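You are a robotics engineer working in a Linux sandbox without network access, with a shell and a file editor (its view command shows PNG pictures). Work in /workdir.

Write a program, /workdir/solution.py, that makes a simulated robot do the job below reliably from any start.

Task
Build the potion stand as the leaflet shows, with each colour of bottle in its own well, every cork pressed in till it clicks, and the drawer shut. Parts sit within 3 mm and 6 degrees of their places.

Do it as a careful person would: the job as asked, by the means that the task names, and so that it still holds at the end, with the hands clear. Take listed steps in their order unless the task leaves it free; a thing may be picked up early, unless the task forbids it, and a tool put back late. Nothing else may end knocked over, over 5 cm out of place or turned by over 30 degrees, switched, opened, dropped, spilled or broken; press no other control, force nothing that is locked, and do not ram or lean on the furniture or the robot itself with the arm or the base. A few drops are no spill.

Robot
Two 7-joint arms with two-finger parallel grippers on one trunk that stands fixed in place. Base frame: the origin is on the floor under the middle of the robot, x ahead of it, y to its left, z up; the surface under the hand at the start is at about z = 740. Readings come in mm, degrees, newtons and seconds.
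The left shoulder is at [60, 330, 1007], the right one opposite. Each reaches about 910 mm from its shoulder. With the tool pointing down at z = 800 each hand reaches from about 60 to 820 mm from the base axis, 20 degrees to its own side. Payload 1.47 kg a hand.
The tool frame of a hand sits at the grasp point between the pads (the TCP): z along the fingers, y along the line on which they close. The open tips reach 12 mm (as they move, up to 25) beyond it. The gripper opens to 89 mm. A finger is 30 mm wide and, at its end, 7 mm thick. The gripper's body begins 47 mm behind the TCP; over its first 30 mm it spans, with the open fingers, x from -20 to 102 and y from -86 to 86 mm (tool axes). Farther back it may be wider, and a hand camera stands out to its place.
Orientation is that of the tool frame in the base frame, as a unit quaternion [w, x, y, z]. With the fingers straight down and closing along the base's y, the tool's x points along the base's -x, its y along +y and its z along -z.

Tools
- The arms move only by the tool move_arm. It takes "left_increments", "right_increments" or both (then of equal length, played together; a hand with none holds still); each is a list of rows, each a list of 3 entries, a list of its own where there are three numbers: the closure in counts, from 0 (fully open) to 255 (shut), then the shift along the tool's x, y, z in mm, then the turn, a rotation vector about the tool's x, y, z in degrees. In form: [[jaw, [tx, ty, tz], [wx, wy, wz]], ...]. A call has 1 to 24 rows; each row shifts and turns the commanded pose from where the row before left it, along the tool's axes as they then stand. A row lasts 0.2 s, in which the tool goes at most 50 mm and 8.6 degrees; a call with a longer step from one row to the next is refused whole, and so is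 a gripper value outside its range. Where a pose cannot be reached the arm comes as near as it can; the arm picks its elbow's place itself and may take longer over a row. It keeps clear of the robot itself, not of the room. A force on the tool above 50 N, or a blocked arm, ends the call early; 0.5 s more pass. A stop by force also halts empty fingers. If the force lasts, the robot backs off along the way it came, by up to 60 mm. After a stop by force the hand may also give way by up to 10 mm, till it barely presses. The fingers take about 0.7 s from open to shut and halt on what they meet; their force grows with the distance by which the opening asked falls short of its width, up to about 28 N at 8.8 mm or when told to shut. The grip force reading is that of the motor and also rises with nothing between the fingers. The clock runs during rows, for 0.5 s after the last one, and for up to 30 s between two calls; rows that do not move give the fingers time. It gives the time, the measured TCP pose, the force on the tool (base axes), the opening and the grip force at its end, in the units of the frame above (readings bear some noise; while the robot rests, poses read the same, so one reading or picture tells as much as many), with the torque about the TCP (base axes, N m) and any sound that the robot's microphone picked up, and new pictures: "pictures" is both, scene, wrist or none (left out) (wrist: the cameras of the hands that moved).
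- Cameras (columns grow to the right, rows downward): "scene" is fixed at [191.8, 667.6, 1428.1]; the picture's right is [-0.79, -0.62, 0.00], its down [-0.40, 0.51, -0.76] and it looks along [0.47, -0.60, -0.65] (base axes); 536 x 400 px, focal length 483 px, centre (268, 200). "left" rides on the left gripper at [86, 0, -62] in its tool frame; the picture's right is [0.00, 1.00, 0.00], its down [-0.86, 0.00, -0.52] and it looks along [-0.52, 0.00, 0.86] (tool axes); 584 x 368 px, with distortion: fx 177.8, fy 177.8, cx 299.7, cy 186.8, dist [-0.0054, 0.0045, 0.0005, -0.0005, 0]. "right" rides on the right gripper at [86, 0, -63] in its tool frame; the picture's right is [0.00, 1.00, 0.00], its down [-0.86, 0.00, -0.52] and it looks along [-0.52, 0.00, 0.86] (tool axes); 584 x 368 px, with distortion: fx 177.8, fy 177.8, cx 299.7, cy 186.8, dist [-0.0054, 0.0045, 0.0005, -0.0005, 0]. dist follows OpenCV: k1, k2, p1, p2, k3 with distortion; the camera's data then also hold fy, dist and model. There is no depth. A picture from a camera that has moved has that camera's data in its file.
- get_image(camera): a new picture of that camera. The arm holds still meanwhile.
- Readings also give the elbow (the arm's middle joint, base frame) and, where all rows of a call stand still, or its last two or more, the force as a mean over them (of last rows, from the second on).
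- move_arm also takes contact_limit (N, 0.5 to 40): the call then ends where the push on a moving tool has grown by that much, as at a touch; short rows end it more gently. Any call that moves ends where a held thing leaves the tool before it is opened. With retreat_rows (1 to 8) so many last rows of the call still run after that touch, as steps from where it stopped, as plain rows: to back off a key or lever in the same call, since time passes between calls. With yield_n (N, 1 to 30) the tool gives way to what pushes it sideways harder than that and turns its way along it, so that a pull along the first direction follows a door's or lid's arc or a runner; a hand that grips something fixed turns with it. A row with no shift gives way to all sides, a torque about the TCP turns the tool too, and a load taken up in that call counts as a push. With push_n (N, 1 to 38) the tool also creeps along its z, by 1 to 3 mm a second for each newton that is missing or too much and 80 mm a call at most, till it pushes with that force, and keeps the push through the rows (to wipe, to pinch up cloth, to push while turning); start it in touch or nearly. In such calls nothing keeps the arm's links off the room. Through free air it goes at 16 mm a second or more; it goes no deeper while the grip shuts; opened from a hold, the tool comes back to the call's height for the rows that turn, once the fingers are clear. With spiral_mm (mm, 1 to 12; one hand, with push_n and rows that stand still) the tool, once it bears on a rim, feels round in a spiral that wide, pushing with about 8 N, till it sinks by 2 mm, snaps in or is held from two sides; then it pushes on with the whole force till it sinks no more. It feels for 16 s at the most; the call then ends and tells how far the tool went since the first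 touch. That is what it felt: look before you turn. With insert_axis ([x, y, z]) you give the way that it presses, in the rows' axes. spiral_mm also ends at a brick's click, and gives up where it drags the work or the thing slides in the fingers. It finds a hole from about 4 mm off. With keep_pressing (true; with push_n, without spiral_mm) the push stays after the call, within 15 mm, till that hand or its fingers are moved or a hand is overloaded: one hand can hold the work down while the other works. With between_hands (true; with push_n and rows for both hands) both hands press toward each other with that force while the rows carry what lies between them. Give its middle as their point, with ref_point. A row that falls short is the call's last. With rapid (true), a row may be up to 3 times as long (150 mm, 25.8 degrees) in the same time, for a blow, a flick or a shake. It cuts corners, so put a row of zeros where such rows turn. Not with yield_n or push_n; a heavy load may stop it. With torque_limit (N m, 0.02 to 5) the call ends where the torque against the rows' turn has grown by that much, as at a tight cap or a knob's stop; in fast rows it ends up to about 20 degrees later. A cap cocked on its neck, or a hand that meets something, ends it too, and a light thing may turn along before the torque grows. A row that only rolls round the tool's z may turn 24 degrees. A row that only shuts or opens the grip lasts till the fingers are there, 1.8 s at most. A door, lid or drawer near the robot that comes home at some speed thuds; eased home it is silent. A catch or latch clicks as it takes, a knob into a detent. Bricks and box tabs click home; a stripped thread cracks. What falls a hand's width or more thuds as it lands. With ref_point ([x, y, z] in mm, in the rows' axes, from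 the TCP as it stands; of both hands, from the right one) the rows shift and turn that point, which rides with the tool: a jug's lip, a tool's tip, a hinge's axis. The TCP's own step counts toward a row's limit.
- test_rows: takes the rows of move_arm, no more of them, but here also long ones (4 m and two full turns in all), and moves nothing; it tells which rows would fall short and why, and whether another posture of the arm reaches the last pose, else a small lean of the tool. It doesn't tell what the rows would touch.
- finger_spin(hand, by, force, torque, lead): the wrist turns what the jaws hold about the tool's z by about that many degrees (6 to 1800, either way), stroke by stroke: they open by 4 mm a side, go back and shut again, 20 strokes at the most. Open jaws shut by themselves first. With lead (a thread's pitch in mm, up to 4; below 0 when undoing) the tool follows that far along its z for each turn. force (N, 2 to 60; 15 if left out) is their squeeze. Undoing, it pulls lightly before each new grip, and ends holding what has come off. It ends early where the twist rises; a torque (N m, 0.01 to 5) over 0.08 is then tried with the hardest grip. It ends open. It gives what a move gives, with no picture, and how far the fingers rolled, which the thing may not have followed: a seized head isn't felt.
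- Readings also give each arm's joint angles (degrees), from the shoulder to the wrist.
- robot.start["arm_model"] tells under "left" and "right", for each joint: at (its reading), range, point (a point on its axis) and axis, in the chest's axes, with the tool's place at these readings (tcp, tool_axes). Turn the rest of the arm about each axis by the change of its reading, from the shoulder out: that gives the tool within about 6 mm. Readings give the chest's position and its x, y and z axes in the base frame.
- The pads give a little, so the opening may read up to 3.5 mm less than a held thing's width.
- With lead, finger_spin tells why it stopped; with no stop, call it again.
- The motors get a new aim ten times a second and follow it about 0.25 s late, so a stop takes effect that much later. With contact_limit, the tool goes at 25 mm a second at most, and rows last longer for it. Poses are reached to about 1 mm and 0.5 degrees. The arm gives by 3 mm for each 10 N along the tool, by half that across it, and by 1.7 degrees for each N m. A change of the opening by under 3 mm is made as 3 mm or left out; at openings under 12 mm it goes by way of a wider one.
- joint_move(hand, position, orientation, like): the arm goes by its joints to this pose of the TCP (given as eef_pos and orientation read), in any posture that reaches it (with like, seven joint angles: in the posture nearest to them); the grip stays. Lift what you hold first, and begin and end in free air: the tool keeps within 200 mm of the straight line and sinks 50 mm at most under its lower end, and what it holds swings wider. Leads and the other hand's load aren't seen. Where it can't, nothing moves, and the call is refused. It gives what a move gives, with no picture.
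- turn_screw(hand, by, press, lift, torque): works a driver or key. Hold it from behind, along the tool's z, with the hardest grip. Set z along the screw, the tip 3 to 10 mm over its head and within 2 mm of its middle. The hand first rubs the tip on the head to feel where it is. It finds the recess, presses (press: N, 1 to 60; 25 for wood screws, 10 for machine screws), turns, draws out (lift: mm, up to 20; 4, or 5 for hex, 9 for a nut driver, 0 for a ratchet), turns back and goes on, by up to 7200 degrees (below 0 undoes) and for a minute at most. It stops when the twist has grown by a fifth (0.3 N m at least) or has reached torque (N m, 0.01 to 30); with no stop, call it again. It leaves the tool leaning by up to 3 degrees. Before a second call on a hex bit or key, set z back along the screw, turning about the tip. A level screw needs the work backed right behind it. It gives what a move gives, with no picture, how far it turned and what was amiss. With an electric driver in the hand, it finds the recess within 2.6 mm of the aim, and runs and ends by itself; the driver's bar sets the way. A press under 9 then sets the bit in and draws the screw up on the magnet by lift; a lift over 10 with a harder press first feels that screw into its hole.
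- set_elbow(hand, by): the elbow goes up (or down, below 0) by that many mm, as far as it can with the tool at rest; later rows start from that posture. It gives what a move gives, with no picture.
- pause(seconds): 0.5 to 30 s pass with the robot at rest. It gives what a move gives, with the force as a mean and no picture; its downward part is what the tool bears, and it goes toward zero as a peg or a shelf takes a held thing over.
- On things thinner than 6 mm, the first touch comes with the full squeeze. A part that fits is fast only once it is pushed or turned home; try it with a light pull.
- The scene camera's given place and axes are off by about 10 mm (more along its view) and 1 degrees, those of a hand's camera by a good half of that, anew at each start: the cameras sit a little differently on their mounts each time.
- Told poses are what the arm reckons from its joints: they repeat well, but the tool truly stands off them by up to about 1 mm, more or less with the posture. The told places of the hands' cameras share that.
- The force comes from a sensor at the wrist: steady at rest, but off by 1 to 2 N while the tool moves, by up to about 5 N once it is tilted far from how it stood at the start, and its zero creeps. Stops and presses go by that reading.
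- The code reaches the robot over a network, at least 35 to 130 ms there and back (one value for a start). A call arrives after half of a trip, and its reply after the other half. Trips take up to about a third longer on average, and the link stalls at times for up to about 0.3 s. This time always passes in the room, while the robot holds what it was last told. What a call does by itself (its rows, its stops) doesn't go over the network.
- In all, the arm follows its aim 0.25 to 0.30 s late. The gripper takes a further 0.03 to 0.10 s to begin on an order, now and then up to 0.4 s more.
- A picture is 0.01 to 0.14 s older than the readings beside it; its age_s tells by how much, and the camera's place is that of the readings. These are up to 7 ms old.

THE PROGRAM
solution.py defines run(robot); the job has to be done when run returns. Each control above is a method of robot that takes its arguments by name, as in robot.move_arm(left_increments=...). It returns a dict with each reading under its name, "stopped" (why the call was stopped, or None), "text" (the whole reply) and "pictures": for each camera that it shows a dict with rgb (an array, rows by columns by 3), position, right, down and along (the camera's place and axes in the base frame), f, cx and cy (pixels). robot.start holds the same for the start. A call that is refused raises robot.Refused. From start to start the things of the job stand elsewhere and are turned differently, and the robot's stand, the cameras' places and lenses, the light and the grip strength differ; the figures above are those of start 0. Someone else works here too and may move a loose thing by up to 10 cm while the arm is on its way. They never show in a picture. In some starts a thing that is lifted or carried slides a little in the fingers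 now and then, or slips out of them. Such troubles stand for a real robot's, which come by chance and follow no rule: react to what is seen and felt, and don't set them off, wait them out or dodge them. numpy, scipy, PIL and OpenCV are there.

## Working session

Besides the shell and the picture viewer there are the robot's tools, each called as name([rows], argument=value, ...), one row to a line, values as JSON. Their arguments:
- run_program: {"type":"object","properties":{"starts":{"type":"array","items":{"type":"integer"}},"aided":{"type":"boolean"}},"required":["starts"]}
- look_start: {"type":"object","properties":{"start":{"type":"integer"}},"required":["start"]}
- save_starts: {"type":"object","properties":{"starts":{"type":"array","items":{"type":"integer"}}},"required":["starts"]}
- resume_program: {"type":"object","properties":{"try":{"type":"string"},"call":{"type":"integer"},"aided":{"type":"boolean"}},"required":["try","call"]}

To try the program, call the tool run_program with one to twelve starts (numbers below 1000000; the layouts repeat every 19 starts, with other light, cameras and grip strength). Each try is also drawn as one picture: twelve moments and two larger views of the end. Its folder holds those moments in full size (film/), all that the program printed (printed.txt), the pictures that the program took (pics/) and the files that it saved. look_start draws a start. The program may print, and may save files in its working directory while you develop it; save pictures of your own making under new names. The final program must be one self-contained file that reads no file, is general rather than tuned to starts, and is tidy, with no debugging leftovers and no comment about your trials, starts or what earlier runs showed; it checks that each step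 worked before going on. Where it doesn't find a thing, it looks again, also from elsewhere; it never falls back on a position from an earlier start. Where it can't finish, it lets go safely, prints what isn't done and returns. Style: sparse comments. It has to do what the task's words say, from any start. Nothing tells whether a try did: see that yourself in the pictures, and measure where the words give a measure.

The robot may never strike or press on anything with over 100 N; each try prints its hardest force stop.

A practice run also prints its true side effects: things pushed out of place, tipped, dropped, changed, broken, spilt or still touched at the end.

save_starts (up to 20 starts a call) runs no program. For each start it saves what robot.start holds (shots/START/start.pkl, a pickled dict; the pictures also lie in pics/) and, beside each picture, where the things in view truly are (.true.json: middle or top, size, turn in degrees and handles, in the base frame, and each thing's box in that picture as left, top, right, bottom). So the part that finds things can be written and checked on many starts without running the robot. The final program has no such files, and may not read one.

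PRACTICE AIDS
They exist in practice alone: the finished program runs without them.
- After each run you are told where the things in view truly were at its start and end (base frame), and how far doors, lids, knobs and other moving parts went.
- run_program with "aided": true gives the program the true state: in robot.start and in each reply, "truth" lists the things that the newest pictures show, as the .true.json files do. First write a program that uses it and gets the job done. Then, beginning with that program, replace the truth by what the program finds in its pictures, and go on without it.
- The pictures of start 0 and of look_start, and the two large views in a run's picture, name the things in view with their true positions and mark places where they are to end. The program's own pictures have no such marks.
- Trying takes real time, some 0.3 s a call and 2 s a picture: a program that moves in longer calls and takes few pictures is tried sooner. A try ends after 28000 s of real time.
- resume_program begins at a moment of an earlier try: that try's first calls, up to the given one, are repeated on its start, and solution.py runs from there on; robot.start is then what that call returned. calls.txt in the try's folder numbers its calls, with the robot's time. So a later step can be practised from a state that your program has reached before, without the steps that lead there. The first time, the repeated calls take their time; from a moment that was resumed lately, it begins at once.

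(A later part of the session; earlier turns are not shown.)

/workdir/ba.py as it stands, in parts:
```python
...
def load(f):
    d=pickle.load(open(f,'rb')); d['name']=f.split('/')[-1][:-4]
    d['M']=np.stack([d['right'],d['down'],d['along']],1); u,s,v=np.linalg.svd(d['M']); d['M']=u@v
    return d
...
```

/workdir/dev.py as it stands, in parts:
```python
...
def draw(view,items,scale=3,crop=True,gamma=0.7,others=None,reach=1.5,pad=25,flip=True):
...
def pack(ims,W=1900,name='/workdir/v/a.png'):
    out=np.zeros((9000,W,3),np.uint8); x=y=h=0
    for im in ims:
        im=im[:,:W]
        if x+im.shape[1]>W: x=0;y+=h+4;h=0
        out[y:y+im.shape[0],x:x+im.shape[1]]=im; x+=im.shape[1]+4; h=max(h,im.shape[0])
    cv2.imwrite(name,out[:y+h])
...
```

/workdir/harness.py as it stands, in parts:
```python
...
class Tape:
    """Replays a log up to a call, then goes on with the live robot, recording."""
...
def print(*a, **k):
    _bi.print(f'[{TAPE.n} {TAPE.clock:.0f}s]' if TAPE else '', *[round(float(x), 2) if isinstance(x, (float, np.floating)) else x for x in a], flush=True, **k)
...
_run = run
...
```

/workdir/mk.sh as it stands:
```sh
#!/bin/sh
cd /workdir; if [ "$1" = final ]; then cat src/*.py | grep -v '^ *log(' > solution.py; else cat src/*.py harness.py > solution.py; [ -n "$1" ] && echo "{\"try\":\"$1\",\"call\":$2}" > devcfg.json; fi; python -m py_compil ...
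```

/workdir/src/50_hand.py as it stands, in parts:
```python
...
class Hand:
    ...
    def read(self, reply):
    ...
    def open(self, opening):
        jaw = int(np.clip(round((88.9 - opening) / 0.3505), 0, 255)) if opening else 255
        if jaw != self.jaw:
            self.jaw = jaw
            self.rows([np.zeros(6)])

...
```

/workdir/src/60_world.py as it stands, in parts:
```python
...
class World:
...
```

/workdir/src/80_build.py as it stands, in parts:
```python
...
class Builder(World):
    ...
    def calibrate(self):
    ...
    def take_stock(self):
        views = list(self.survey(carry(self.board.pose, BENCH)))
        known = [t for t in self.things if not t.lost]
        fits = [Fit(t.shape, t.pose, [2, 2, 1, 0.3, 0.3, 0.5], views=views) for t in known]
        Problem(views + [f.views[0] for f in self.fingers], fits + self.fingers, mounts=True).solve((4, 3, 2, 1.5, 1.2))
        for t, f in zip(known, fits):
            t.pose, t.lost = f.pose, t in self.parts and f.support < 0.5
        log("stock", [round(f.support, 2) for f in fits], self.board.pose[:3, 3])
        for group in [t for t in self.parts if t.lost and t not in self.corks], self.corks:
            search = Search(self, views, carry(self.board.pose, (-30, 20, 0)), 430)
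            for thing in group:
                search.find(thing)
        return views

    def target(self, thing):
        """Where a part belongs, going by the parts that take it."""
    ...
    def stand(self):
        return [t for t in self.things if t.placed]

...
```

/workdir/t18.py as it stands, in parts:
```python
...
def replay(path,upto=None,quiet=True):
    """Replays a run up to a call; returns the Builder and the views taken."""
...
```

```bash
cd /workdir && cat src/70_find.py src/75_plan.py off.py t15.py t18.py dev.py
```

```text
# ---------------------------------------------------------------- finding things

FIXED = [1e-3] * 6
ON_END, OVER, FLAT = spin("y", 90), spin("x", 180), spin("x", 90)
RESTS = {BOTTLE: [np.eye(4), ON_END], CORK: [ON_END, OVER, np.eye(4)], DRAWER: [np.eye(4), OVER, ON_END],
         SIDE: [FLAT, inv(FLAT)], SIGN: [ON_END, inv(ON_END)], BASE: [np.eye(4)],
         LOWER_SHELF: [np.eye(4), OVER, ON_END, inv(ON_END)], UPPER_SHELF: [np.eye(4), OVER, ON_END, inv(ON_END)]}


def sweep(views, shape, seeds, half, step, others=joined(), most=200):
    """Slides each seed pose over a level grid; the best pose of each with its score, best first."""
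    line = np.arange(-half, half + 0.1, step)
    grid = np.array([(x, y, 0) for x in line for y in line])
    found = []
    for seed in seeds:
        score, total = 0.0, 4.0
        for view in views:
            P, _, normal, _, weight = view.outline(shape, seed, others, most)
            if len(P):
                score, total = score + view.match(P + grid[:, None], normal, weight), total + weight.sum()
        if total > 4:
            found.append((np.max(score) / total, moved(seed, grid[np.argmax(score)])))
    return sorted(found, key=lambda f: -f[0])


def finger_fit(hand, picture):
    view = View(picture, hand.mount, joined(), (0.05, 0.03))
    return Fit(finger_edges(hand.opening), hand.pose, FIXED, views=[view])


def align_camera(hand, fingers):
    """Where the camera really sits, from the outlines of its own fingers."""
    views = [f.views[0] for f in fingers]
    best = -1.0
    line = np.arange(-21, 22, 3.0)
    grid = np.array(list(product(line, repeat=3)))
    score = 0
    for f, view in zip(fingers, views):
        P, _, normal, _, weight = view.outline(f.shape, f.pose)
        score = score + view.match(P - (grid @ view.told[:3, :3].T)[:, None], normal, weight)
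    for start in grid[np.argsort(-score)[:6]]:
        hand.mount.x = np.r_[start, 0, 0, 0]
        Problem(views, fingers, mounts=True).solve((4, 3, 2, 1.5))
        support = np.mean([f.support for f in fingers])
        if support > best:
            best, x = support, hand.mount.x
    hand.mount.x = x
    return best


def find_board(views, table):
    seeds = [shift(x, y, table + MAT_THICKNESS) @ spin("z", a)
             for x, y, a in product(range(330, 800, 80), range(-240, 250, 80), range(-12, 13, 3))]
    best = None
    for _, seed in sweep(views, BOARD, seeds, 40, 8, most=300)[:6]:
        fit = Fit(BOARD, seed, [8, 8, 4, 0.2, 0.2, 2])
        fit.scatter(views)
        for view in views:
            view.wobble = Unknown([1, 1, 1, 0.6, 0.6, 0.6])
        Problem(views, [fit]).solve((5, 4, 3, 2, 1.5))
        if best is None or fit.support > best.support:
            best = fit
    return best


def likeness(rgb, white, tint):
    """From 0 to 1, how well colours agree with a tint: (red, blue) against green, as logarithms over the mat's."""
    light = np.log((np.maximum(rgb, 0) + 6) / (white + 6))
    chroma, size = light[..., ::2] - light[..., 1:2], np.linalg.norm(tint)
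    along = chroma @ unit(tint)
    aside = chroma @ (unit(tint)[::-1] * (1, -1))
    return np.clip(2.5 * along / size - 0.75, 0, 1) * np.exp(-(aside / (0.06 + 0.15 * np.abs(along))) ** 2)


def resting(thing):
    """The ways in which a thing can lie on a level top: frames with their origin under its middle."""
    poses = []
    for R in RESTS[thing.shape]:
        P = corners(placed(thing.shape.boxes, R))
        middle = (P.min(0) + P.max(0)) / 2
        poses.append(shift(-middle[0], -middle[1], -P[:, 2].min()) @ R)
    return poses


class Search:
    """Finds loose things in a set of views: first by colour, seen from above, then by their edges."""

    STEP = 2.5

    def __init__(self, world, views, centre, half):
        self.world, self.views, self.fits = world, views, {}
        n = int(half / self.STEP)
        self.grid = patch(span(centre[0], n * self.STEP), span(centre[1], n * self.STEP), self.STEP - 1e-6)
        self.grid = self.grid.reshape(2 * n + 1, -1, 3)

    @cache
    def maps(self, z):
        """Each view laid onto a level plane, with the weight that its cells have."""
        P = self.grid.reshape(-1, 3) + z * UP
        out = []
        for view in self.views:
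            weight = np.clip((460 - np.linalg.norm(P - view.pose[:3, 3], axis=1)) / 250, 0, 1) ** 2
            near = np.nonzero(weight)[0]
            weight[near] *= view.shows(P[near], grown(self.world.solids(), 1.5))
            uv = np.float32(view.project(P)).reshape(*self.grid.shape[:2], 2)
            top = cv2.remap(view.image, uv, None, cv2.INTER_LINEAR, borderMode=cv2.BORDER_REPLICATE)
            out.append((top, np.float32(weight).reshape(top.shape[:2]), view.white))
        return out

    def spots(self, thing, z, count):
        """The likeliest places of a thing whose middle is at this height."""
        size = np.sort(np.ptp(corners(thing.shape.boxes), axis=0))[1] / self.STEP
        heat = total = 0.0
        for top, weight, white in self.maps(z):
            like = likeness(top, white, thing.tint)
            if thing.shape is CORK:
                plain = cv2.medianBlur(np.uint8(np.clip(top, 0, 255)), 15)
                odd = np.linalg.norm(np.log((top + 6) / (plain + 6.0)), axis=2)
                like = like * np.clip(odd / 0.4 - 0.15, 0, 1)
            heat = heat + np.sqrt(cv2.GaussianBlur(np.float32(like * (weight > 0)), (0, 0), size / 3)) * weight
            total = total + weight
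        heat = np.float32(heat / (total + 0.1))
        if thing.shape is CORK:
            heat -= 0.7 * np.maximum(*[cv2.morphologyEx(heat, cv2.MORPH_OPEN, np.ones(k)) for k in ((1, 19), (19, 1))])
        peaks = np.argwhere((heat == cv2.dilate(heat, np.ones((int(size) | 1,) * 2))) & (heat > 0.2))
        spots = sorted([(heat[i, j], self.grid[i, j]) for i, j in peaks], key=lambda s: -s[0])
        return [s for s in spots if point_gaps(s[1][None] + z * UP, self.world.solids([thing])).min() > 1][:count]

    def fit(self, thing, p, rests):
        """The best fit of a thing that rests near a point."""
        others = grown(self.world.solids([thing]), 1)
        views = [v for v in self.views if v.shows(p[None] + 10 * UP, others, 8)[0]]
        views = sorted(views, key=lambda v: np.linalg.norm(v.pose[:3, 3] - p))[:4]
        size = np.ptp(corners(thing.shape.boxes), axis=0).max()
        seeds = []
        for rest in rests:
            round_ = thing.shape in (BOTTLE, CORK) and abs(rest[2, 2]) > 0.9
            seeds += [frame(p) @ spin("z", a) @ rest for a in ([0] if round_ else range(0, 360, 20 if size < 50 else 8))]

        def fitted(seed):
            fit = Fit(thing.shape, seed, [3, 3, 2, 4, 4, 10], views=views)
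            Problem(views, [fit], others, steady=True).solve()
            return fit

        seeds = sweep(views, thing.shape, seeds, 2 + size / 3, 1.5 + size / 80, others)
        best = max([fitted(seed) for _, seed in seeds[:5]], key=lambda f: f.support, default=None)
        if best and thing.shape is DRAWER:
            best = max([fitted(best.pose), fitted(best.pose @ spin("z", 180))], key=lambda f: f.support)
        return best

    def find(self, thing):
        """Gives a thing its pose if it is there; says whether it was."""
        best, merit = None, 0.0
        for heat, p in self.spots(thing, self.world.board.pose[2, 3] + 4.5, 12):
            if heat > merit:
                key = thing.shape, *p
                if key not in self.fits:
                    self.fits[key] = self.fit(thing, p + self.world.height(p) * UP, resting(thing))
                fit = self.fits[key]
                if (fit and fit.support > 0.48 and fit.seen > 30 and heat * fit.support > merit
                        and box_gap(placed(thing.shape.boxes, fit.pose), self.world.solids([thing])) > -2.5):
                    best, merit = fit, heat * fit.support
        if best:
            thing.pose, thing.lost = best.pose, False
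            log("found", thing.name, best.pose[:3, 3], best.pose[:3, 2], best.support, merit)
        return best is not None


# ---------------------------------------------------------------- choosing grips

class Grip:
    """A way to hold a part: the fingertips' frame in the part's, the width there, and how little it is liked."""

    def __init__(self, tips, width, cost, seats):
        self.pose, self.width, self.cost, self.seats = tips @ shift(z=-tip_reach(width)), width, cost, seats


def grips(point, heading, pitch, width, cost=0.0, seats=True, swivel=0):
    """A grip, with the camera to either side. Those that can't seat a part serve to set it down elsewhere."""
    tips = shift(*point) @ aim(heading, pitch)
    return [Grip(tips @ spin("z", swivel + a), width, cost, seats) for a in (0, 180)]


def cork_grips(pitch, cost):
    """The finger's corner stays just off the top that the cork lies on, and its end crosses the head's underside."""
    x = min(0.0, 5.6 - 15 * np.cos(np.radians(pitch))) if pitch > 25 else 0.0
    return grips((x, 0, 1.0 + x * np.tan(np.radians(pitch))), 0, pitch, 14.6, cost)


SHELF_GRIPS = [g for pitch in (0, -15, 15, -30, 30) for g in grips((0, 0, 1.5), 90, pitch, 38.2, abs(pitch) / 30)]
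GRIPS = {
    SIDE: grips((6, 0, 54.5), 0, 25, 5.7) + grips((10, 0, 52), 0, 40, 5.7, 0.5) + grips((12, 0, 52), 0, 55, 5.7, 1),
    LOWER_SHELF: SHELF_GRIPS,
    UPPER_SHELF: SHELF_GRIPS,
    SIGN: [g for y, pitch in product((0, -20, 20), range(-60, 61, 12))
           for g in grips((0, y, 16), 90, pitch, 3, abs(pitch) / 50 + abs(y) / 40)],
    DRAWER: [g for y, pitch in product((-27, 27), (0, -15, 15)) for g in grips((-21, y, 14), 90, pitch, 3.8, abs(pitch) / 30)],
    BOTTLE: [g for pitch, cost in ((0, 0.2), (20, 0), (45, 0.3), (60, 0.8))
             for g in grips((0, 0, 18 + pitch / 25), 0, pitch, 23.2, cost)] + grips((9, 0, 24), 0, 90, 23.2, 2),
    CORK: [g for pitch, cost in ((0, 0), (20, 0), (35, 0.4), (45, 0), (60, 0.3)) for g in cork_grips(pitch, cost)]
    + grips((5.6, 0, 16.5), 0, 90, 14.6, 2.0)
    + grips((-8, 0, 11), 0, 180, 14.6, 1.0, seats=False) + grips((5.6, 0, 6), 0, 90, 14.6, seats=False)
    + [g for y in (-9, 9) for g in grips((5.6, y, 2.15), 0, 90, 20.7, 1.0, seats=False, swivel=90)],
}
PUSHES = {
    DRAWER: [g for a in (20, 35, 50) for g in
             grips(carry(shift(-36.7, 0, 16.2) @ aim(0, a), (15, 0, 0)), 0, a, 0, abs(a - 35) / 30)],
    CORK: [g for a in (0, 12, 24, 36) for g in
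           grips(carry(shift(z=12.5) @ aim(0, a), (-14.5 * (a > 0), 0, 0)), 0, a, 0, a / 20)],
}
ROUND = (BOTTLE, CORK)


def alike(shape, pose):
    """The poses in which a part is the same as in this one, as far as a grip can use them."""
    if shape in ROUND and abs(pose[2, 2]) < 0.7:
        axis = unit(pose[:3, 2] * (1, 1, abs(pose[2, 2]) > 0.1))
        y = unit(np.cross(UP, axis))
        return [frame(pose[:3, 3], np.c_[np.cross(y, axis), y, axis])]
    step = 20 if shape in ROUND else 180 if shape in (LOWER_SHELF, UPPER_SHELF) else 360
    return [pose @ spin("z", a) for a in range(0, 360, step)]


class Stance:
    """A hand on a part at some place: the loaded hand comes or goes along way, the open one along its fingers."""

    def __init__(self, hand, grip, at, way, obstacles, spares, rises=(0,)):
        self.hand, self.grip, self.at, self.way, self.obstacles = hand, grip, at, way, obstacles
        self.cost = np.inf
        reach = np.linalg.norm(carry(at @ grip.pose, (0, 0, -279)) - hand.chain.points[0])
        for rise, spare in product(rises, spares) if 200 < reach < 735 else ():
            self.pose, self.opening = moved(at @ grip.pose, rise * UP), grip.width + spare
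            self.room = box_gap(placed(hand.boxes(self.opening, grip.width), self.pose), obstacles, 8)
            if self.room > 0.9:
                self.off = self.pose @ shift(z=-45)
                self.cost = grip.cost / 2 + abs(reach - 480) / 250 + 0.5 / self.room + 4 / spare + rise / 3
                break

    @cached_property
    def q(self):
        """Joint angles on the part, off it with open fingers, and along the way with the load; or None."""
        hand, margin = self.hand, min(self.room, 2) - 0.5
        for q in hand.chain.postures(self.pose)[:3]:
            ends = [World.straight(hand, q, self.pose, end, hand.boxes(opening), self.obstacles, margin)
                    for end, opening in ((self.off, self.opening), (moved(self.pose, self.way), self.grip.width))]
            if hand.chain.strain(q) < 3.5 and not any(end is None for end in ends):
                return q, *ends
        return None


def stances(hand, grip, shape, pose, *rest):
    found = [Stance(hand, grip, at, *rest) for at in alike(shape, pose)]
    return sorted([s for s in found if s.cost < np.inf], key=lambda s: s.cost)


def best_stance(options, enough=2):
    """The easiest of the first few stances that the arm can really take, with its cost."""
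    able = islice((s for s in options if s.q is not None), enough)
    return min([(s.cost + s.hand.chain.strain(s.q).max() / 2, s) for s in able], key=lambda c: c[0], default=(np.inf, None))


class Transfer:
    """The best hand and grip to take a part from one pose to another; pick is None if there is none."""

    def __init__(self, hands, shape, start, goal, way, before, after, seating=True):
        options = []
        for hand, grip in product(hands, GRIPS[shape]):
            if (grip.seats or not seating) and box_gap(placed(WRIST, grip.pose), shape.boxes) > 3:
                picks = stances(hand, grip, shape, start, 26 * UP, before, (16, 9, 5), (0, 1, 2.2))
                puts = stances(hand, grip, shape, goal, way, after, (9, 4)) if picks else []
                if puts:
                    options.append((picks[0].cost + puts[0].cost, picks, puts))
        self.pick, self.put, self.cost = None, None, np.inf
        for least, picks, puts in sorted(options, key=lambda o: o[0]):
            if least < self.cost - 0.6:
                cost, pick = best_stance(picks[:8])
                more, put = best_stance(puts[:8] if pick else [])
                if cost + more < self.cost:
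                    self.cost, self.pick, self.put = cost + more, pick, put
from dev import *
exec(open('/workdir/harness.py').read())
def stock(path,fresh=False):
    """A Builder as it stood after take_stock in a recorded run (cached)."""
    import os
    c=path+'/stock.pkl'; b=Builder(Tape(None,path))
    if fresh or not os.path.exists(c):
        b.calibrate(); V=b.take_stock()
        for v in V: v.__dict__.pop('nearness',None)
        pickle.dump((V,[(t.pose,t.lost) for t in b.things],[(h.mount,h.white) for h in b.hands]),open(c,'wb'))
    V,P,H=pickle.load(open(c,'rb'))
    for t,p in zip(b.things,P): t.pose,t.lost=p
    for h,p in zip(b.hands,H): h.mount,h.white=p
    return b,V
from off import *
for path in sys.argv[1:]:
    b,V=stock('runs/'+path)
    for t in b.parts:
        t0=time.time()
        if t.shape not in ROUND:
            for x in list(b.shut_in())+b.in_the_way(t):
                d=b.detour(x); print('  hinder',x.name,d and (tell(d.pick),tell(d.put)))
                if d: x.pose=d.put.at
        if t.shape is CORK: b.choose_cork(t)
        if t.lost: print(t.name,'LOST')
        else:
            p=b.plan(t)
            if not p.pick:
                d=b.detour(t); print('  detour',carry(inv(b.board.pose),t.pose[:3,3]).round(),t.pose[:3,2],d and (tell(d.pick),tell(d.put)))
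                if d: t.pose=d.put.at; p=b.plan(t)
            if not p.pick or p.cost>3.5: print(t.name[:18].ljust(18),'%.1fs'%(time.time()-t0),*([round(p.cost,1),tell(p.pick),'->',tell(p.put)] if p.pick else ['NONE']))
        t.pose,t.lost,t.placed=b.target(t),False,True
from off import *
import io,contextlib
def replay(path,upto=None,quiet=True):
    """Replays a run up to a call; returns the Builder and the views taken."""
    global TAPE
    seen=[]; keep=[]
    o1,o2=World.look,Builder.__init__
    def look(s,h): v=o1(s,h); seen.append(v); v.n=s.robot.n; return v
    def init(s,r): keep.append(s); o2(s,r)
    World.look,Builder.__init__=look,init
    try:
        with contextlib.redirect_stdout(io.StringIO() if quiet else sys.stdout): _run(Tape(None,'/workdir/runs/'+path,upto))
    except (EndOfLog,Trouble) as e: print(e)
    World.look,Builder.__init__=o1,o2
    return keep[0],seen
import off; _run=off._run
if __name__=='__main__':
    b,V=replay(sys.argv[1],int(sys.argv[2])); ims=[]
    items=[(t.shape,t.pose) for t in b.stand()+[h.load for h in b.hands if h.load]]
    sc=float(sys.argv[3]) if len(sys.argv)>3 else 3
    pack([draw(v,items,sc,pad=10) for v in V[-2:]],1900)
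import glob,pickle,json,time,sys
for _f in sorted(glob.glob('/workdir/src/*.py')): exec(compile(open(_f).read(),_f,'exec'))
np.set_printoptions(precision=2,suppress=True,linewidth=170)
def draw(view,items,scale=3,crop=True,gamma=0.7,others=None,reach=1.5,pad=25,flip=True):
    im=(255*(np.clip(view.image,0,255)/255)**gamma).astype(np.uint8)[:,:,::-1]
    im=cv2.resize(im,None,fx=scale,fy=scale,interpolation=cv2.INTER_CUBIC); U=[]
    for k,(sh,T) in enumerate(items):
        o=joined(*[placed(grown(s.boxes,.6),t) for j,(s,t) in enumerate(items) if j!=k],*([] if others is None else [others]))
        P,uv,n,b,l=view.outline(sh,T,o)
        if not len(P): continue
        off,st=view.edges(uv,n,b,reach); U.append(uv)
        for p,a,s in zip(uv,off,st):
            cv2.circle(im,tuple(np.rint(((p+.5)*scale-.5)*16).astype(int)),16 if scale>2 else 10,(0,255,0) if s>.2 and abs(a)<.5 else (0,255,255) if s>.2 else (0,0,255),-1,cv2.LINE_AA,4)
    if crop and U:
        U=np.concatenate(U); a=(np.maximum(U.min(0)-pad,0)*scale).astype(int); b=((U.max(0)+pad)*scale).astype(int); im=im[a[1]:b[1],a[0]:b[0]]
    return np.ascontiguousarray(im[::-1,::-1] if flip and view.size[0]==584 else im)
def pack(ims,W=1900,name='/workdir/v/a.png'):
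    out=np.zeros((9000,W,3),np.uint8); x=y=h=0
    for im in ims:
        im=im[:,:W]
        if x+im.shape[1]>W: x=0;y+=h+4;h=0
        out[y:y+im.shape[0],x:x+im.shape[1]]=im; x+=im.shape[1]+4; h=max(h,im.shape[0])
    cv2.imwrite(name,out[:y+h])
def label(im,t): cv2.putText(im,str(t),(3,14),0,0.5,(0,0,255),1); return im
```

```bash
cd /workdir && sed -i 's/t.pose, t.lost = f.pose, t in self.parts and f.support < 0.5/t.pose, t.lost = f.pose, bool(t in self.parts and f.support < 0.5)/' src/80_build.py && ./mk.sh 013_start9 73 && cat runs/013_start9/trace.txt | tail -20; tail -3 runs/013_start9/calls.txt; tail -3 runs/013_start4/calls.txt
```

```text
[73 120s] stock [0.87, 0.88, 0.76, 0.82, 0.88, 0.89, 0.76] [495.4 -17.9 745.6]
[73 120s] found drawer [ 508.7 -272.7  746. ] [-0.  0.  1.] 0.82 0.37
[73 120s] found yellow bottle [486.3 223.3 745.9] [ 0. -0.  1.] 0.6 0.4
[73 120s] found pink bottle [306.2 314.  745.5] [-0.  0.  1.] 0.73 0.53
[73 120s] found green bottle [472.  307.8 745.9] [-0.  0.  1.] 0.7 0.47
[73 120s] found red bottle [648.3 221.3 746.2] [-0.  0.  1.] 0.73 0.49
[73 120s] found blue bottle [568.2 293.2 745.9] [-0. -0.  1.] 0.71 0.45
[73 120s] found cork of the yellow bottle [450.4 130.1 752.1] [-1.  -0.2 -0. ] 0.63 0.51
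[73 120s] found cork of the pink bottle [335.3 186.4 752.4] [ 0.9 -0.4 -0. ] 0.64 0.5
[73 120s] found cork of the green bottle [387.8  14.1 752.3] [-0.2 -1.  -0. ] 0.68 0.5
[73 120s] found cork of the red bottle [561.1 145.2 752.4] [ 0.9  0.4 -0.1] 0.6 0.44
[73 120s] found cork of the blue bottle [540.1 365.2 747.8] [-0.4 -0.9 -0.1] 0.53 0.27
71 118.5 s joint_move
72 119.6 s pause
73 119.6 s get_image
61 104.6 s joint_move
62 105.7 s pause
63 105.9 s get_image
```

View /workdir/start0/pics/000_scene.png

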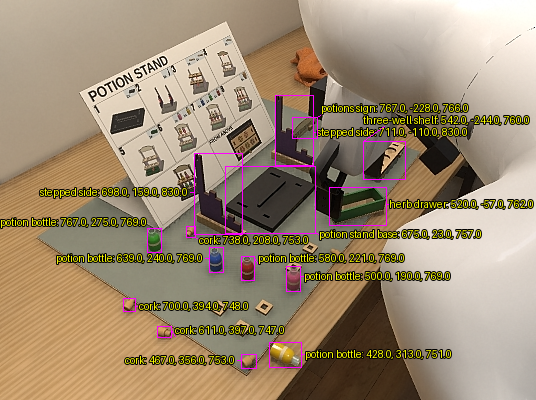

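resume_program(try="013_start9", call=73)

```text
start 9: the program ran to its end; ended at 626 s after 291 calls; force stops 0; side effects: none; picture: runs/014_start9/film.png
truly, at the start (base frame, mm): potion stand base middle [495.0, -17.0, 757.0], turned -90.0 degrees; stepped side middle [524.0, 118.0, 830.0], turned 0.0 degrees; stepped side middle [525.0, -152.0, 830.0], turned 0.0 degrees; three-well shelf middle [351.0, -278.0, 760.0], turned -90.0 degrees; two-well shelf middle [426.0, -278.0, 760.0], turned -90.0 degrees; potions sign middle [576.0, -272.0, 766.0], turned -90.0 degrees; herb drawer middle [501.0, -272.0, 762.0], turned -90.0 degrees; potion bottle middle [648.0, 222.0, 769.0], turned 20.0 degrees; potion bottle middle [471.0, 309.0, 769.0], turned 60.0 degrees; potion bottle middle [567.0, 294.0, 769.0], turned -143.0 degrees; potion bottle middle [486.0, 224.0, 769.0], turned 166.0 degrees; potion bottle middle [305.0, 315.0, 769.0], turned -166.0 degrees; cork middle [540.0, 364.0, 747.0], turned 60.0 degrees; cork middle [448.0, 131.0, 753.0], turned 14.0 degrees; cork middle [563.0, 147.0, 753.0], turned -158.0 degrees; cork middle [336.0, 186.0, 753.0], turned 159.0 degrees
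truly, at the end (base frame, mm): potion stand base middle [495.0, -17.0, 757.0], turned -90.0 degrees; stepped side middle [495.0, 45.0, 836.0], turned 0.0 degrees; stepped side middle [495.0, -79.0, 836.0], turned 0.0 degrees; three-well shelf middle [467.0, -17.0, 799.0], turned 90.0 degrees; two-well shelf middle [509.0, -17.0, 839.0], turned -90.0 degrees; potions sign middle [538.0, -17.0, 917.0], turned -90.0 degrees; herb drawer middle [461.0, -17.0, 776.0], turned -90.0 degrees; potion bottle middle [648.0, 222.0, 769.0], turned 20.0 degrees; potion bottle middle [471.0, 309.0, 769.0], turned 60.0 degrees; potion bottle middle [568.0, 294.0, 769.0], turned -143.0 degrees; potion bottle middle [486.0, 224.0, 769.0], turned 166.0 degrees; potion bottle middle [305.0, 315.0, 769.0], turned -166.0 degrees; cork middle [540.0, 364.0, 747.0], turned 60.0 degrees; cork middle [408.0, 121.0, 754.0], turned -43.0 degrees; cork middle [562.0, 148.0, 754.0], turned 112.0 degrees; cork middle [337.0, 187.0, 754.0], turned 69.0 degrees
[298 493s] the drawer doesn't sit right
[364 626s] not done: ['drawer', 'yellow bottle', 'pink bottle', 'green bottle', 'red bottle', 'blue bottle', 'cork of the yellow bottle', 'cork of the pink bottle', 'cork of the green bottle', 'cork of the red bottle', 'cork of the blue bottle']
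[364 626s] real time 636.91 cpu 120.31
```

```bash
cd /workdir && cut -c1-260 runs/014_start9/trace.txt | sed -n '12,200p'
```

```text
[73 120s] found cork of the blue bottle [540.1 365.2 747.8] [-0.4 -0.9 -0.1] 0.53 0.27
[73 120s] pick left side r tilt25 az-0 cam-0.4 room8.0 +16
[79 161s] confirm 0.79 198 [ 0.1 -0.1  0.1  0.1  0.2  0.4]
[82 165s] closed 5.9 5.7 [-0.2 -0.1  0.3 -0.  -0.2  0.1]
[83 166s] insert r tilt25 az0 cam-0.4 room8.0 +9
[85 170s] watch 2.12 [ 10.7  39.7   0.   73.1  33.2  81.8 151.6]
[89 174s] measure 1 0.86 477 0.57 378 [ 0.2 -0.7 -0.   0.   0.1 -0.1] [ 0.1  0.3  0.1  0.1 -0.5  0.1]
[93 177s] measure 1 0.81 459 0.59 357 [-0.5  0.4 -0.   0.  -0.  -0.2] [ 0.4 -0.5 -0.  -0.1  0.  -0. ]
[96 181s] peck [ 0.   0.3  0.3 -0.1 -0.2 -0.1] [-1.4 -0.2  3.3] False
[100 184s] measure 1 0.88 444 0.72 429 [ 0.3 -0.3 -0.1 -0.  -0.1  0.2] [ 0.  -0.1  0.2  0.2 -0.2  0.2]
[100 184s] sits left side [-0.1  0.3  0.2  0.2 -0.2  0. ]
[100 184s] pick right side l tilt25 az-0 cam-0.4 room8.0 +16
[109 203s] confirm 0.78 145 [ 0.6  0.2 -0.1  0.1  0.1  0. ]
[112 207s] closed 5.9 5.7 [-0.   0.3 -0.1  0.1  0.   0. ]
[113 209s] insert l tilt25 az0 cam-0.4 room8.0 +9
[115 211s] watch 2.13 [  7.3  38.2   0.   75.1  32.2  83.  148.6]
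[119 216s] measure 1 0.76 786 0.76 382 [ 0.3  1.3  0.2 -0.2  0.2  0.2] [ 0.3 -0.4 -0.1 -0.3 -0.1  0.1]
[123 219s] measure 1 0.75 760 0.67 363 [-0.1 -0.2  0.   0.   0.  -0. ] [ 0.1  0.4 -0.4  0.2  0.  -0. ]
[126 223s] peck [ 0.4 -0.   0.8 -0.1 -0.3  0.1] [-1.4  0.8  3.3] False
[130 226s] measure 1 0.79 778 0.7 384 [-0.1  0.1 -0.   0.  -0.   0. ] [-0.  -0.2  0.5  0.1 -0.3  0. ]
[130 226s] sits right side [ 0.  -0.3  0.6  0.1 -0.3  0. ]
[130 226s] pick three-well shelf r tilt0 az-164 cam-0.0 room8.0 +16
[136 237s] confirm 0.91 224 [-1.1  0.3 -0.2  0.3 -0.1 -0.1]
[139 241s] closed 37.8 38.2 [-0.  -0.4  0.1  0.   0.2  0. ]
[140 243s] insert r tilt0 az-152 cam0.0 room8.0 +9
[150 262s] watch 2.52 [  8.8  39.3  -0.   85.2  35.7  98.8 -54. ]
[154 270s] measure 1 0.53 749 0.81 293 [ 0.2  0.1  0.1 -0.4  0.1 -0.1] [-0.8  0.   0.  -0.  -0.  -0.1]
[154 270s] measure 3 0.61 751 0.84 297 [-1.1 -0.3  0.5 -0.1 -0.   0.1] [-0.5  0.7  0.7 -0.3 -0.   0. ]
[158 273s] measure 1 0.71 663 0.83 279 [-0.3  0.1 -0.1  0.1 -0.1 -0. ] [ 0.  -0.3  0.3  0.2 -0.   0.1]
[161 278s] peck [-0.   0.3  0.7  0.2  0.2  0. ] [-1.2 -0.3  3.6] False
[165 280s] measure 1 0.74 783 0.79 334 [ 0.  -0.  -0.1  0.  -0.1  0. ] [-0.   0.1  0.4  0.1  0.4 -0.2]
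[165 280s] sits three-well shelf [-0.  -0.   0.5  0.1  0.6 -0.1]
[165 280s] pick two-well shelf r tilt0 az-114 cam-0.0 room5.1 +16
[170 290s] confirm 0.9 201 [-0.8  0.4 -0.3  0.3 -0.  -0. ]
[173 294s] closed 37.8 38.2 [-0.1 -0.1  0.1 -0.1  0.1 -0.2]
[174 295s] insert r tilt0 az-69 cam-0.0 room2.3 +9
[180 307s] watch 3.13 [ 59.6 -26.9  -0.  158.2 -77.4  46.4  26.4]
[184 320s] measure 1 0.69 970 0.79 298 [ 0.9  0.4  0.1  0.1 -0.1 -0.1] [ 0.5  0.3  0.3 -0.2 -0.1  0.1]
[188 324s] measure 1 0.75 959 0.79 301 [ 0.2  0.1 -0.1 -0.  -0.   0. ] [-0.2 -0.  -0.2 -0.2 -0.2 -0. ]
[191 329s] peck [ 0.4  0.8  0.7 -0.1 -0.2  0. ] [-1.  -0.1  3. ] False
[195 331s] measure 1 0.76 1077 0.78 351 [-0.   0.1 -0.2  0.1  0.   0. ] [ 0.3  0.2  0.5 -0.2 -0.8 -0.1]
[195 331s] sits two-well shelf [ 0.2  0.4  0.7 -0.2 -0.9 -0.1]
[195 331s] pick sign r tilt0 az20 cam-0.0 room8.0 +16
[201 342s] confirm 0.79 129 [ 0.4  0.6 -0.  -0.  -0.6 -0.1]
[204 346s] closed 2.7 3 [-0.1  0.3 -0.1 -0.1 -0.3 -0.1]
[205 347s] insert r tilt0 az46 cam-0.0 room8.0 +9
[209 353s] watch 3.16 [  9.9  20.5  -0.  144.4 -67.5 -65.5 104.7]
[215 362s] measure 1 0.61 1308 0.41 151 [-0.4 -0.5  0.6 -0.3  0.   0. ] [-0.9  0.3 -0.2 -2.6  0.4 -0.2]
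[215 362s] measure 3 0.73 1319 0.61 155 [-0.6 -1.3  0.7 -0.1  0.   0.1] [ 0.   0.3  4.1  0.5 -0.1 -0.2]
[219 365s] measure 1 0.78 1282 0.63 165 [-0.2 -0.2 -0.  -0.   0.  -0. ] [-1.   0.3 -0.1  0.1 -0.  -0.1]
[222 371s] peck [ 0.1  0.2  0.9 -0.2 -0.2  0.1] [-0.8  0.3  3.4] False
[226 373s] measure 1 0.77 1308 0.63 220 [-0.2 -0.  -0.2  0.1 -0.  -0.1] [-0.3 -0.4  0.3  0.2  0.1 -0.1]
[226 373s] sits sign [ 0.3 -0.3  0.6  0.1 -0.8 -0. ]
[226 373s] pick cork of the green bottle l tilt30 az79 cam0.5 room1.0 +9
[236 396s] confirm 0.56 35 [-0.2 -0.8 -0.   0.  -0.  -1. ]
[239 400s] closed 14.8 14.6 [-0.1 -0.  -0.2  0.2  0.1  0.1]
[240 401s] set down l tilt30 az45 cam0.5 room1.7 +9 [326.9 -17.  752.9]
[255 431s] found cork of the green bottle [330.5 -17.5 752.1] [-0.7 -0.7  0. ] 0.61 0.47
[255 431s] pick drawer r tilt0 az-6 cam0.0 room8.0 +16
[262 442s] confirm 0.81 226 [ 0.2  0.8 -0.2  0.2 -0.4  0.1]
[265 446s] closed 3.9 3.8 [-0.5  0.1 -0.4  0.1 -0.1  0.2]
[266 447s] insert r tilt0 az-28 cam0.0 room7.6 +9
[271 455s] watch 3.79 [   9.     1.2    0.   135.5   46.6   52.  -119.5]
[275 463s] measure 1 0.62 1359 0.76 271 [ 0.5  0.7 -0.3 -0.3  0.  -0. ] [-0.1 -0.2  0.2  1.1  0.5  0.3]
[279 466s] measure 1 0.69 1045 0.72 258 [-0.   0.2 -0.2  0.  -0.  -0.1] [ 0.1  0.1  0.6  0.4 -0.2 -0.1]
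[282 472s] peck [1.7 0.1 0.1 0.  0.2 0.1] [-0.9  0.3  0.3] False
[284 474s] shove l tilt20 az-0 cam-0.3 room8.0 +2
[293 490s] pushed [-0.2  0.1 -0.9] [-2.5 -0.5  0.2] None []
[298 493s] measure 1 0.68 492 0.41 111 [ 1.5  0.2 -0.4  0.3 -0.2  0.2] [-0.2 -0.5  1.  -0.6  0.4  0.6]
[298 493s] measure 3 0.7 487 0.54 140 [ 1.8  0.1 -0.3  0.3 -0.2  0.3] [ 3.1 -0.4  6.3  0.1 -7.3 -0.4]
[298 493s] sits drawer [ 1.7 -0.   6.8 -0.1 -7.1 -0.6]
[298 493s] TROUBLE the drawer doesn't sit right
[298 493s] pick cork of the yellow bottle l tilt0 az14 cam0.0 room1.1 +16
[303 509s] confirm 0.38 42 [-0.4  1.8  0.  -0.   0.   0.2]
[303 509s] confirm 0.66 42 [-2.7  1.5  0.   0.  -0.  -0.1]
[306 513s] closed 14.4 14.6 [ 0.2 -0.1 -0.1 -0.1 -0.1  0.3]
[307 514s] set down l tilt0 az-135 cam0.0 room1.9 +9 [406.9 120.2 752.9]
[325 544s] found cork of the yellow bottle [405.6 118.1 754.8] [0.7 0.7 0. ] 0.66 0.5
[325 544s] pick cork of the yellow bottle l tilt45 az-132 cam0.7 room3.6 +16
[329 559s] confirm 0.56 33 [ 0.4  0.9 -0.   0.  -0.  -1. ]
[332 563s] closed 14.8 14.6 [ 0.1  0.6  0.3 -0.  -0.1 -0.2]
[333 565s] set down l tilt45 az-135 cam0.7 room1.7 +9 [406.9 120.2 752.9]
[350 591s] found cork of the yellow bottle [406.4 120.6 754.7] [0.6 0.8 0. ] 0.56 0.42
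[350 591s] pick cork of the yellow bottle l tilt45 az-130 cam0.7 room3.4 +16
[354 606s] confirm 0.47 33 [-0.1  0.5 -0.   0.  -0.  -1.9]
[354 606s] confirm 0.53 33 [-0.8  1.7 -0.   0.  -0.  -7.4]
[357 610s] closed 14.8 14.6 [ 0.2 -0.   0.  -0.2 -0.1  0.1]
[358 612s] set down l tilt45 az-135 cam0.7 room1.7 +9 [406.9 120.2 752.9]
```

View /workdir/runs/014_start9/film.png

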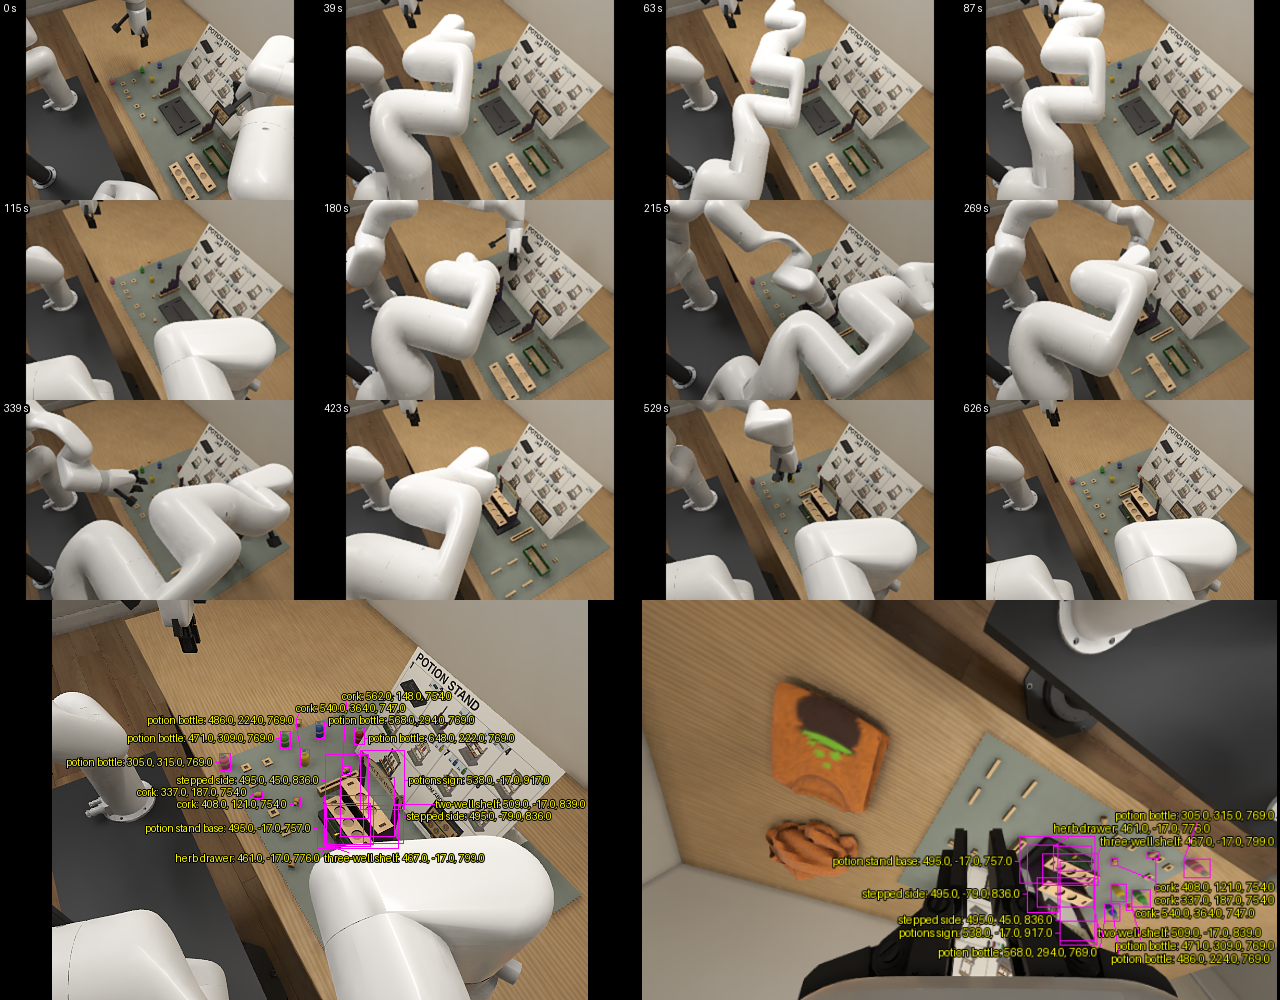

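```bash
cd /workdir && rm -f v/a.png && cat > t21.py <<'EOF'
from t18 import *
b,V=replay(sys.argv[1],int(sys.argv[2]))
items=[(t.shape,t.pose) for t in b.stand()]+[(b.drawer.shape,b.target(b.drawer))]
pack([draw(v,items,2,pad=10) for v in V[-2:]],1900)
EOF
time python t21.py 014_start9 298
```

```text
Traceback (most recent call last):
  File "/workdir/t21.py", line 2, in <module>
    b,V=replay(sys.argv[1],int(sys.argv[2]))
        ~~~~~~^^^^^^^^^^^^^^^^^^^^^^^^^^^^^^
  File "/workdir/t18.py", line 12, in replay
    with contextlib.redirect_stdout(io.StringIO() if quiet else sys.stdout): _run(Tape(None,'/workdir/runs/'+path,upto))
                                                                             ~~~~^^^^^^^^^^^^^^^^^^^^^^^^^^^^^^^^^^^^^^^
  File "/workdir/src/80_build.py", line 463, in run
    Builder(robot).build()
    ~~~~~~~~~~~~~~~~~~~~^^
  File "/workdir/src/80_build.py", line 446, in build
    self.take_stock()
    ~~~~~~~~~~~~~~~^^
  File "/workdir/src/80_build.py", line 60, in take_stock
    log("stock", [round(f.support, 2) for f in fits], self.board.pose[:3, 3])
    ^^^
NameError: name 'log' is not defined

real	0m15.394s
user	0m16.360s
sys	0m0.432s
```

View /workdir/v/a.png

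```text
The path /workdir/v/a.png does not exist. Please provide a valid path.
```

```bash
cd /workdir && cat > d.py <<'EOF'
"""All dev helpers in one namespace: exec(open('d.py').read())"""
exec(open('/workdir/dev.py').read())
exec(compile(open('/workdir/harness.py').read(),'harness.py','exec'))
import io,contextlib,os
def stock(path,fresh=False):
    path='/workdir/runs/'+path; c=path+'/stock.pkl'; b=Builder(Tape(None,path))
    if fresh or not os.path.exists(c):
        b.calibrate(); V=b.take_stock()
        pickle.dump(([(t.pose,t.lost) for t in b.things],[(h.mount.x,h.white) for h in b.hands]),open(c,'wb'))
    P,H=pickle.load(open(c,'rb'))[-2:]
    for t,p in zip(b.things,P): t.pose,t.lost=p
    for h,p in zip(b.hands,H): h.mount.x,h.white=getattr(p[0],'x',p[0]),p[1]
    return b
def replay(path,upto=None,quiet=True):
    """Replays a run up to a call; returns the Builder and the views taken."""
    seen=[]; keep=[]
    o1,o2=World.look,Builder.__init__
    def look(s,h): v=o1(s,h); seen.append(v); v.n=s.robot.n; return v
    def init(s,r): keep.append(s); o2(s,r)
    World.look,Builder.__init__=look,init
    try:
        with contextlib.redirect_stdout(io.StringIO() if quiet else sys.stdout): _run(Tape(None,'/workdir/runs/'+path,upto))
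    except (EndOfLog,Trouble) as e: print(e)
    World.look,Builder.__init__=o1,o2
    return keep[0],seen
EOF
cat > t21.py <<'EOF'
exec(open('d.py').read())
b,V=replay(sys.argv[1],int(sys.argv[2]))
items=[(t.shape,t.pose) for t in b.stand()]+[(b.drawer.shape,b.target(b.drawer))]
pack([draw(v,items,2,pad=10) for v in V[-2:]],1900)
EOF
time python t21.py 014_start9 298
```

```text
 end of log at 299
real	1m43.601s
user	1m52.574s
sys	0m5.466s
```

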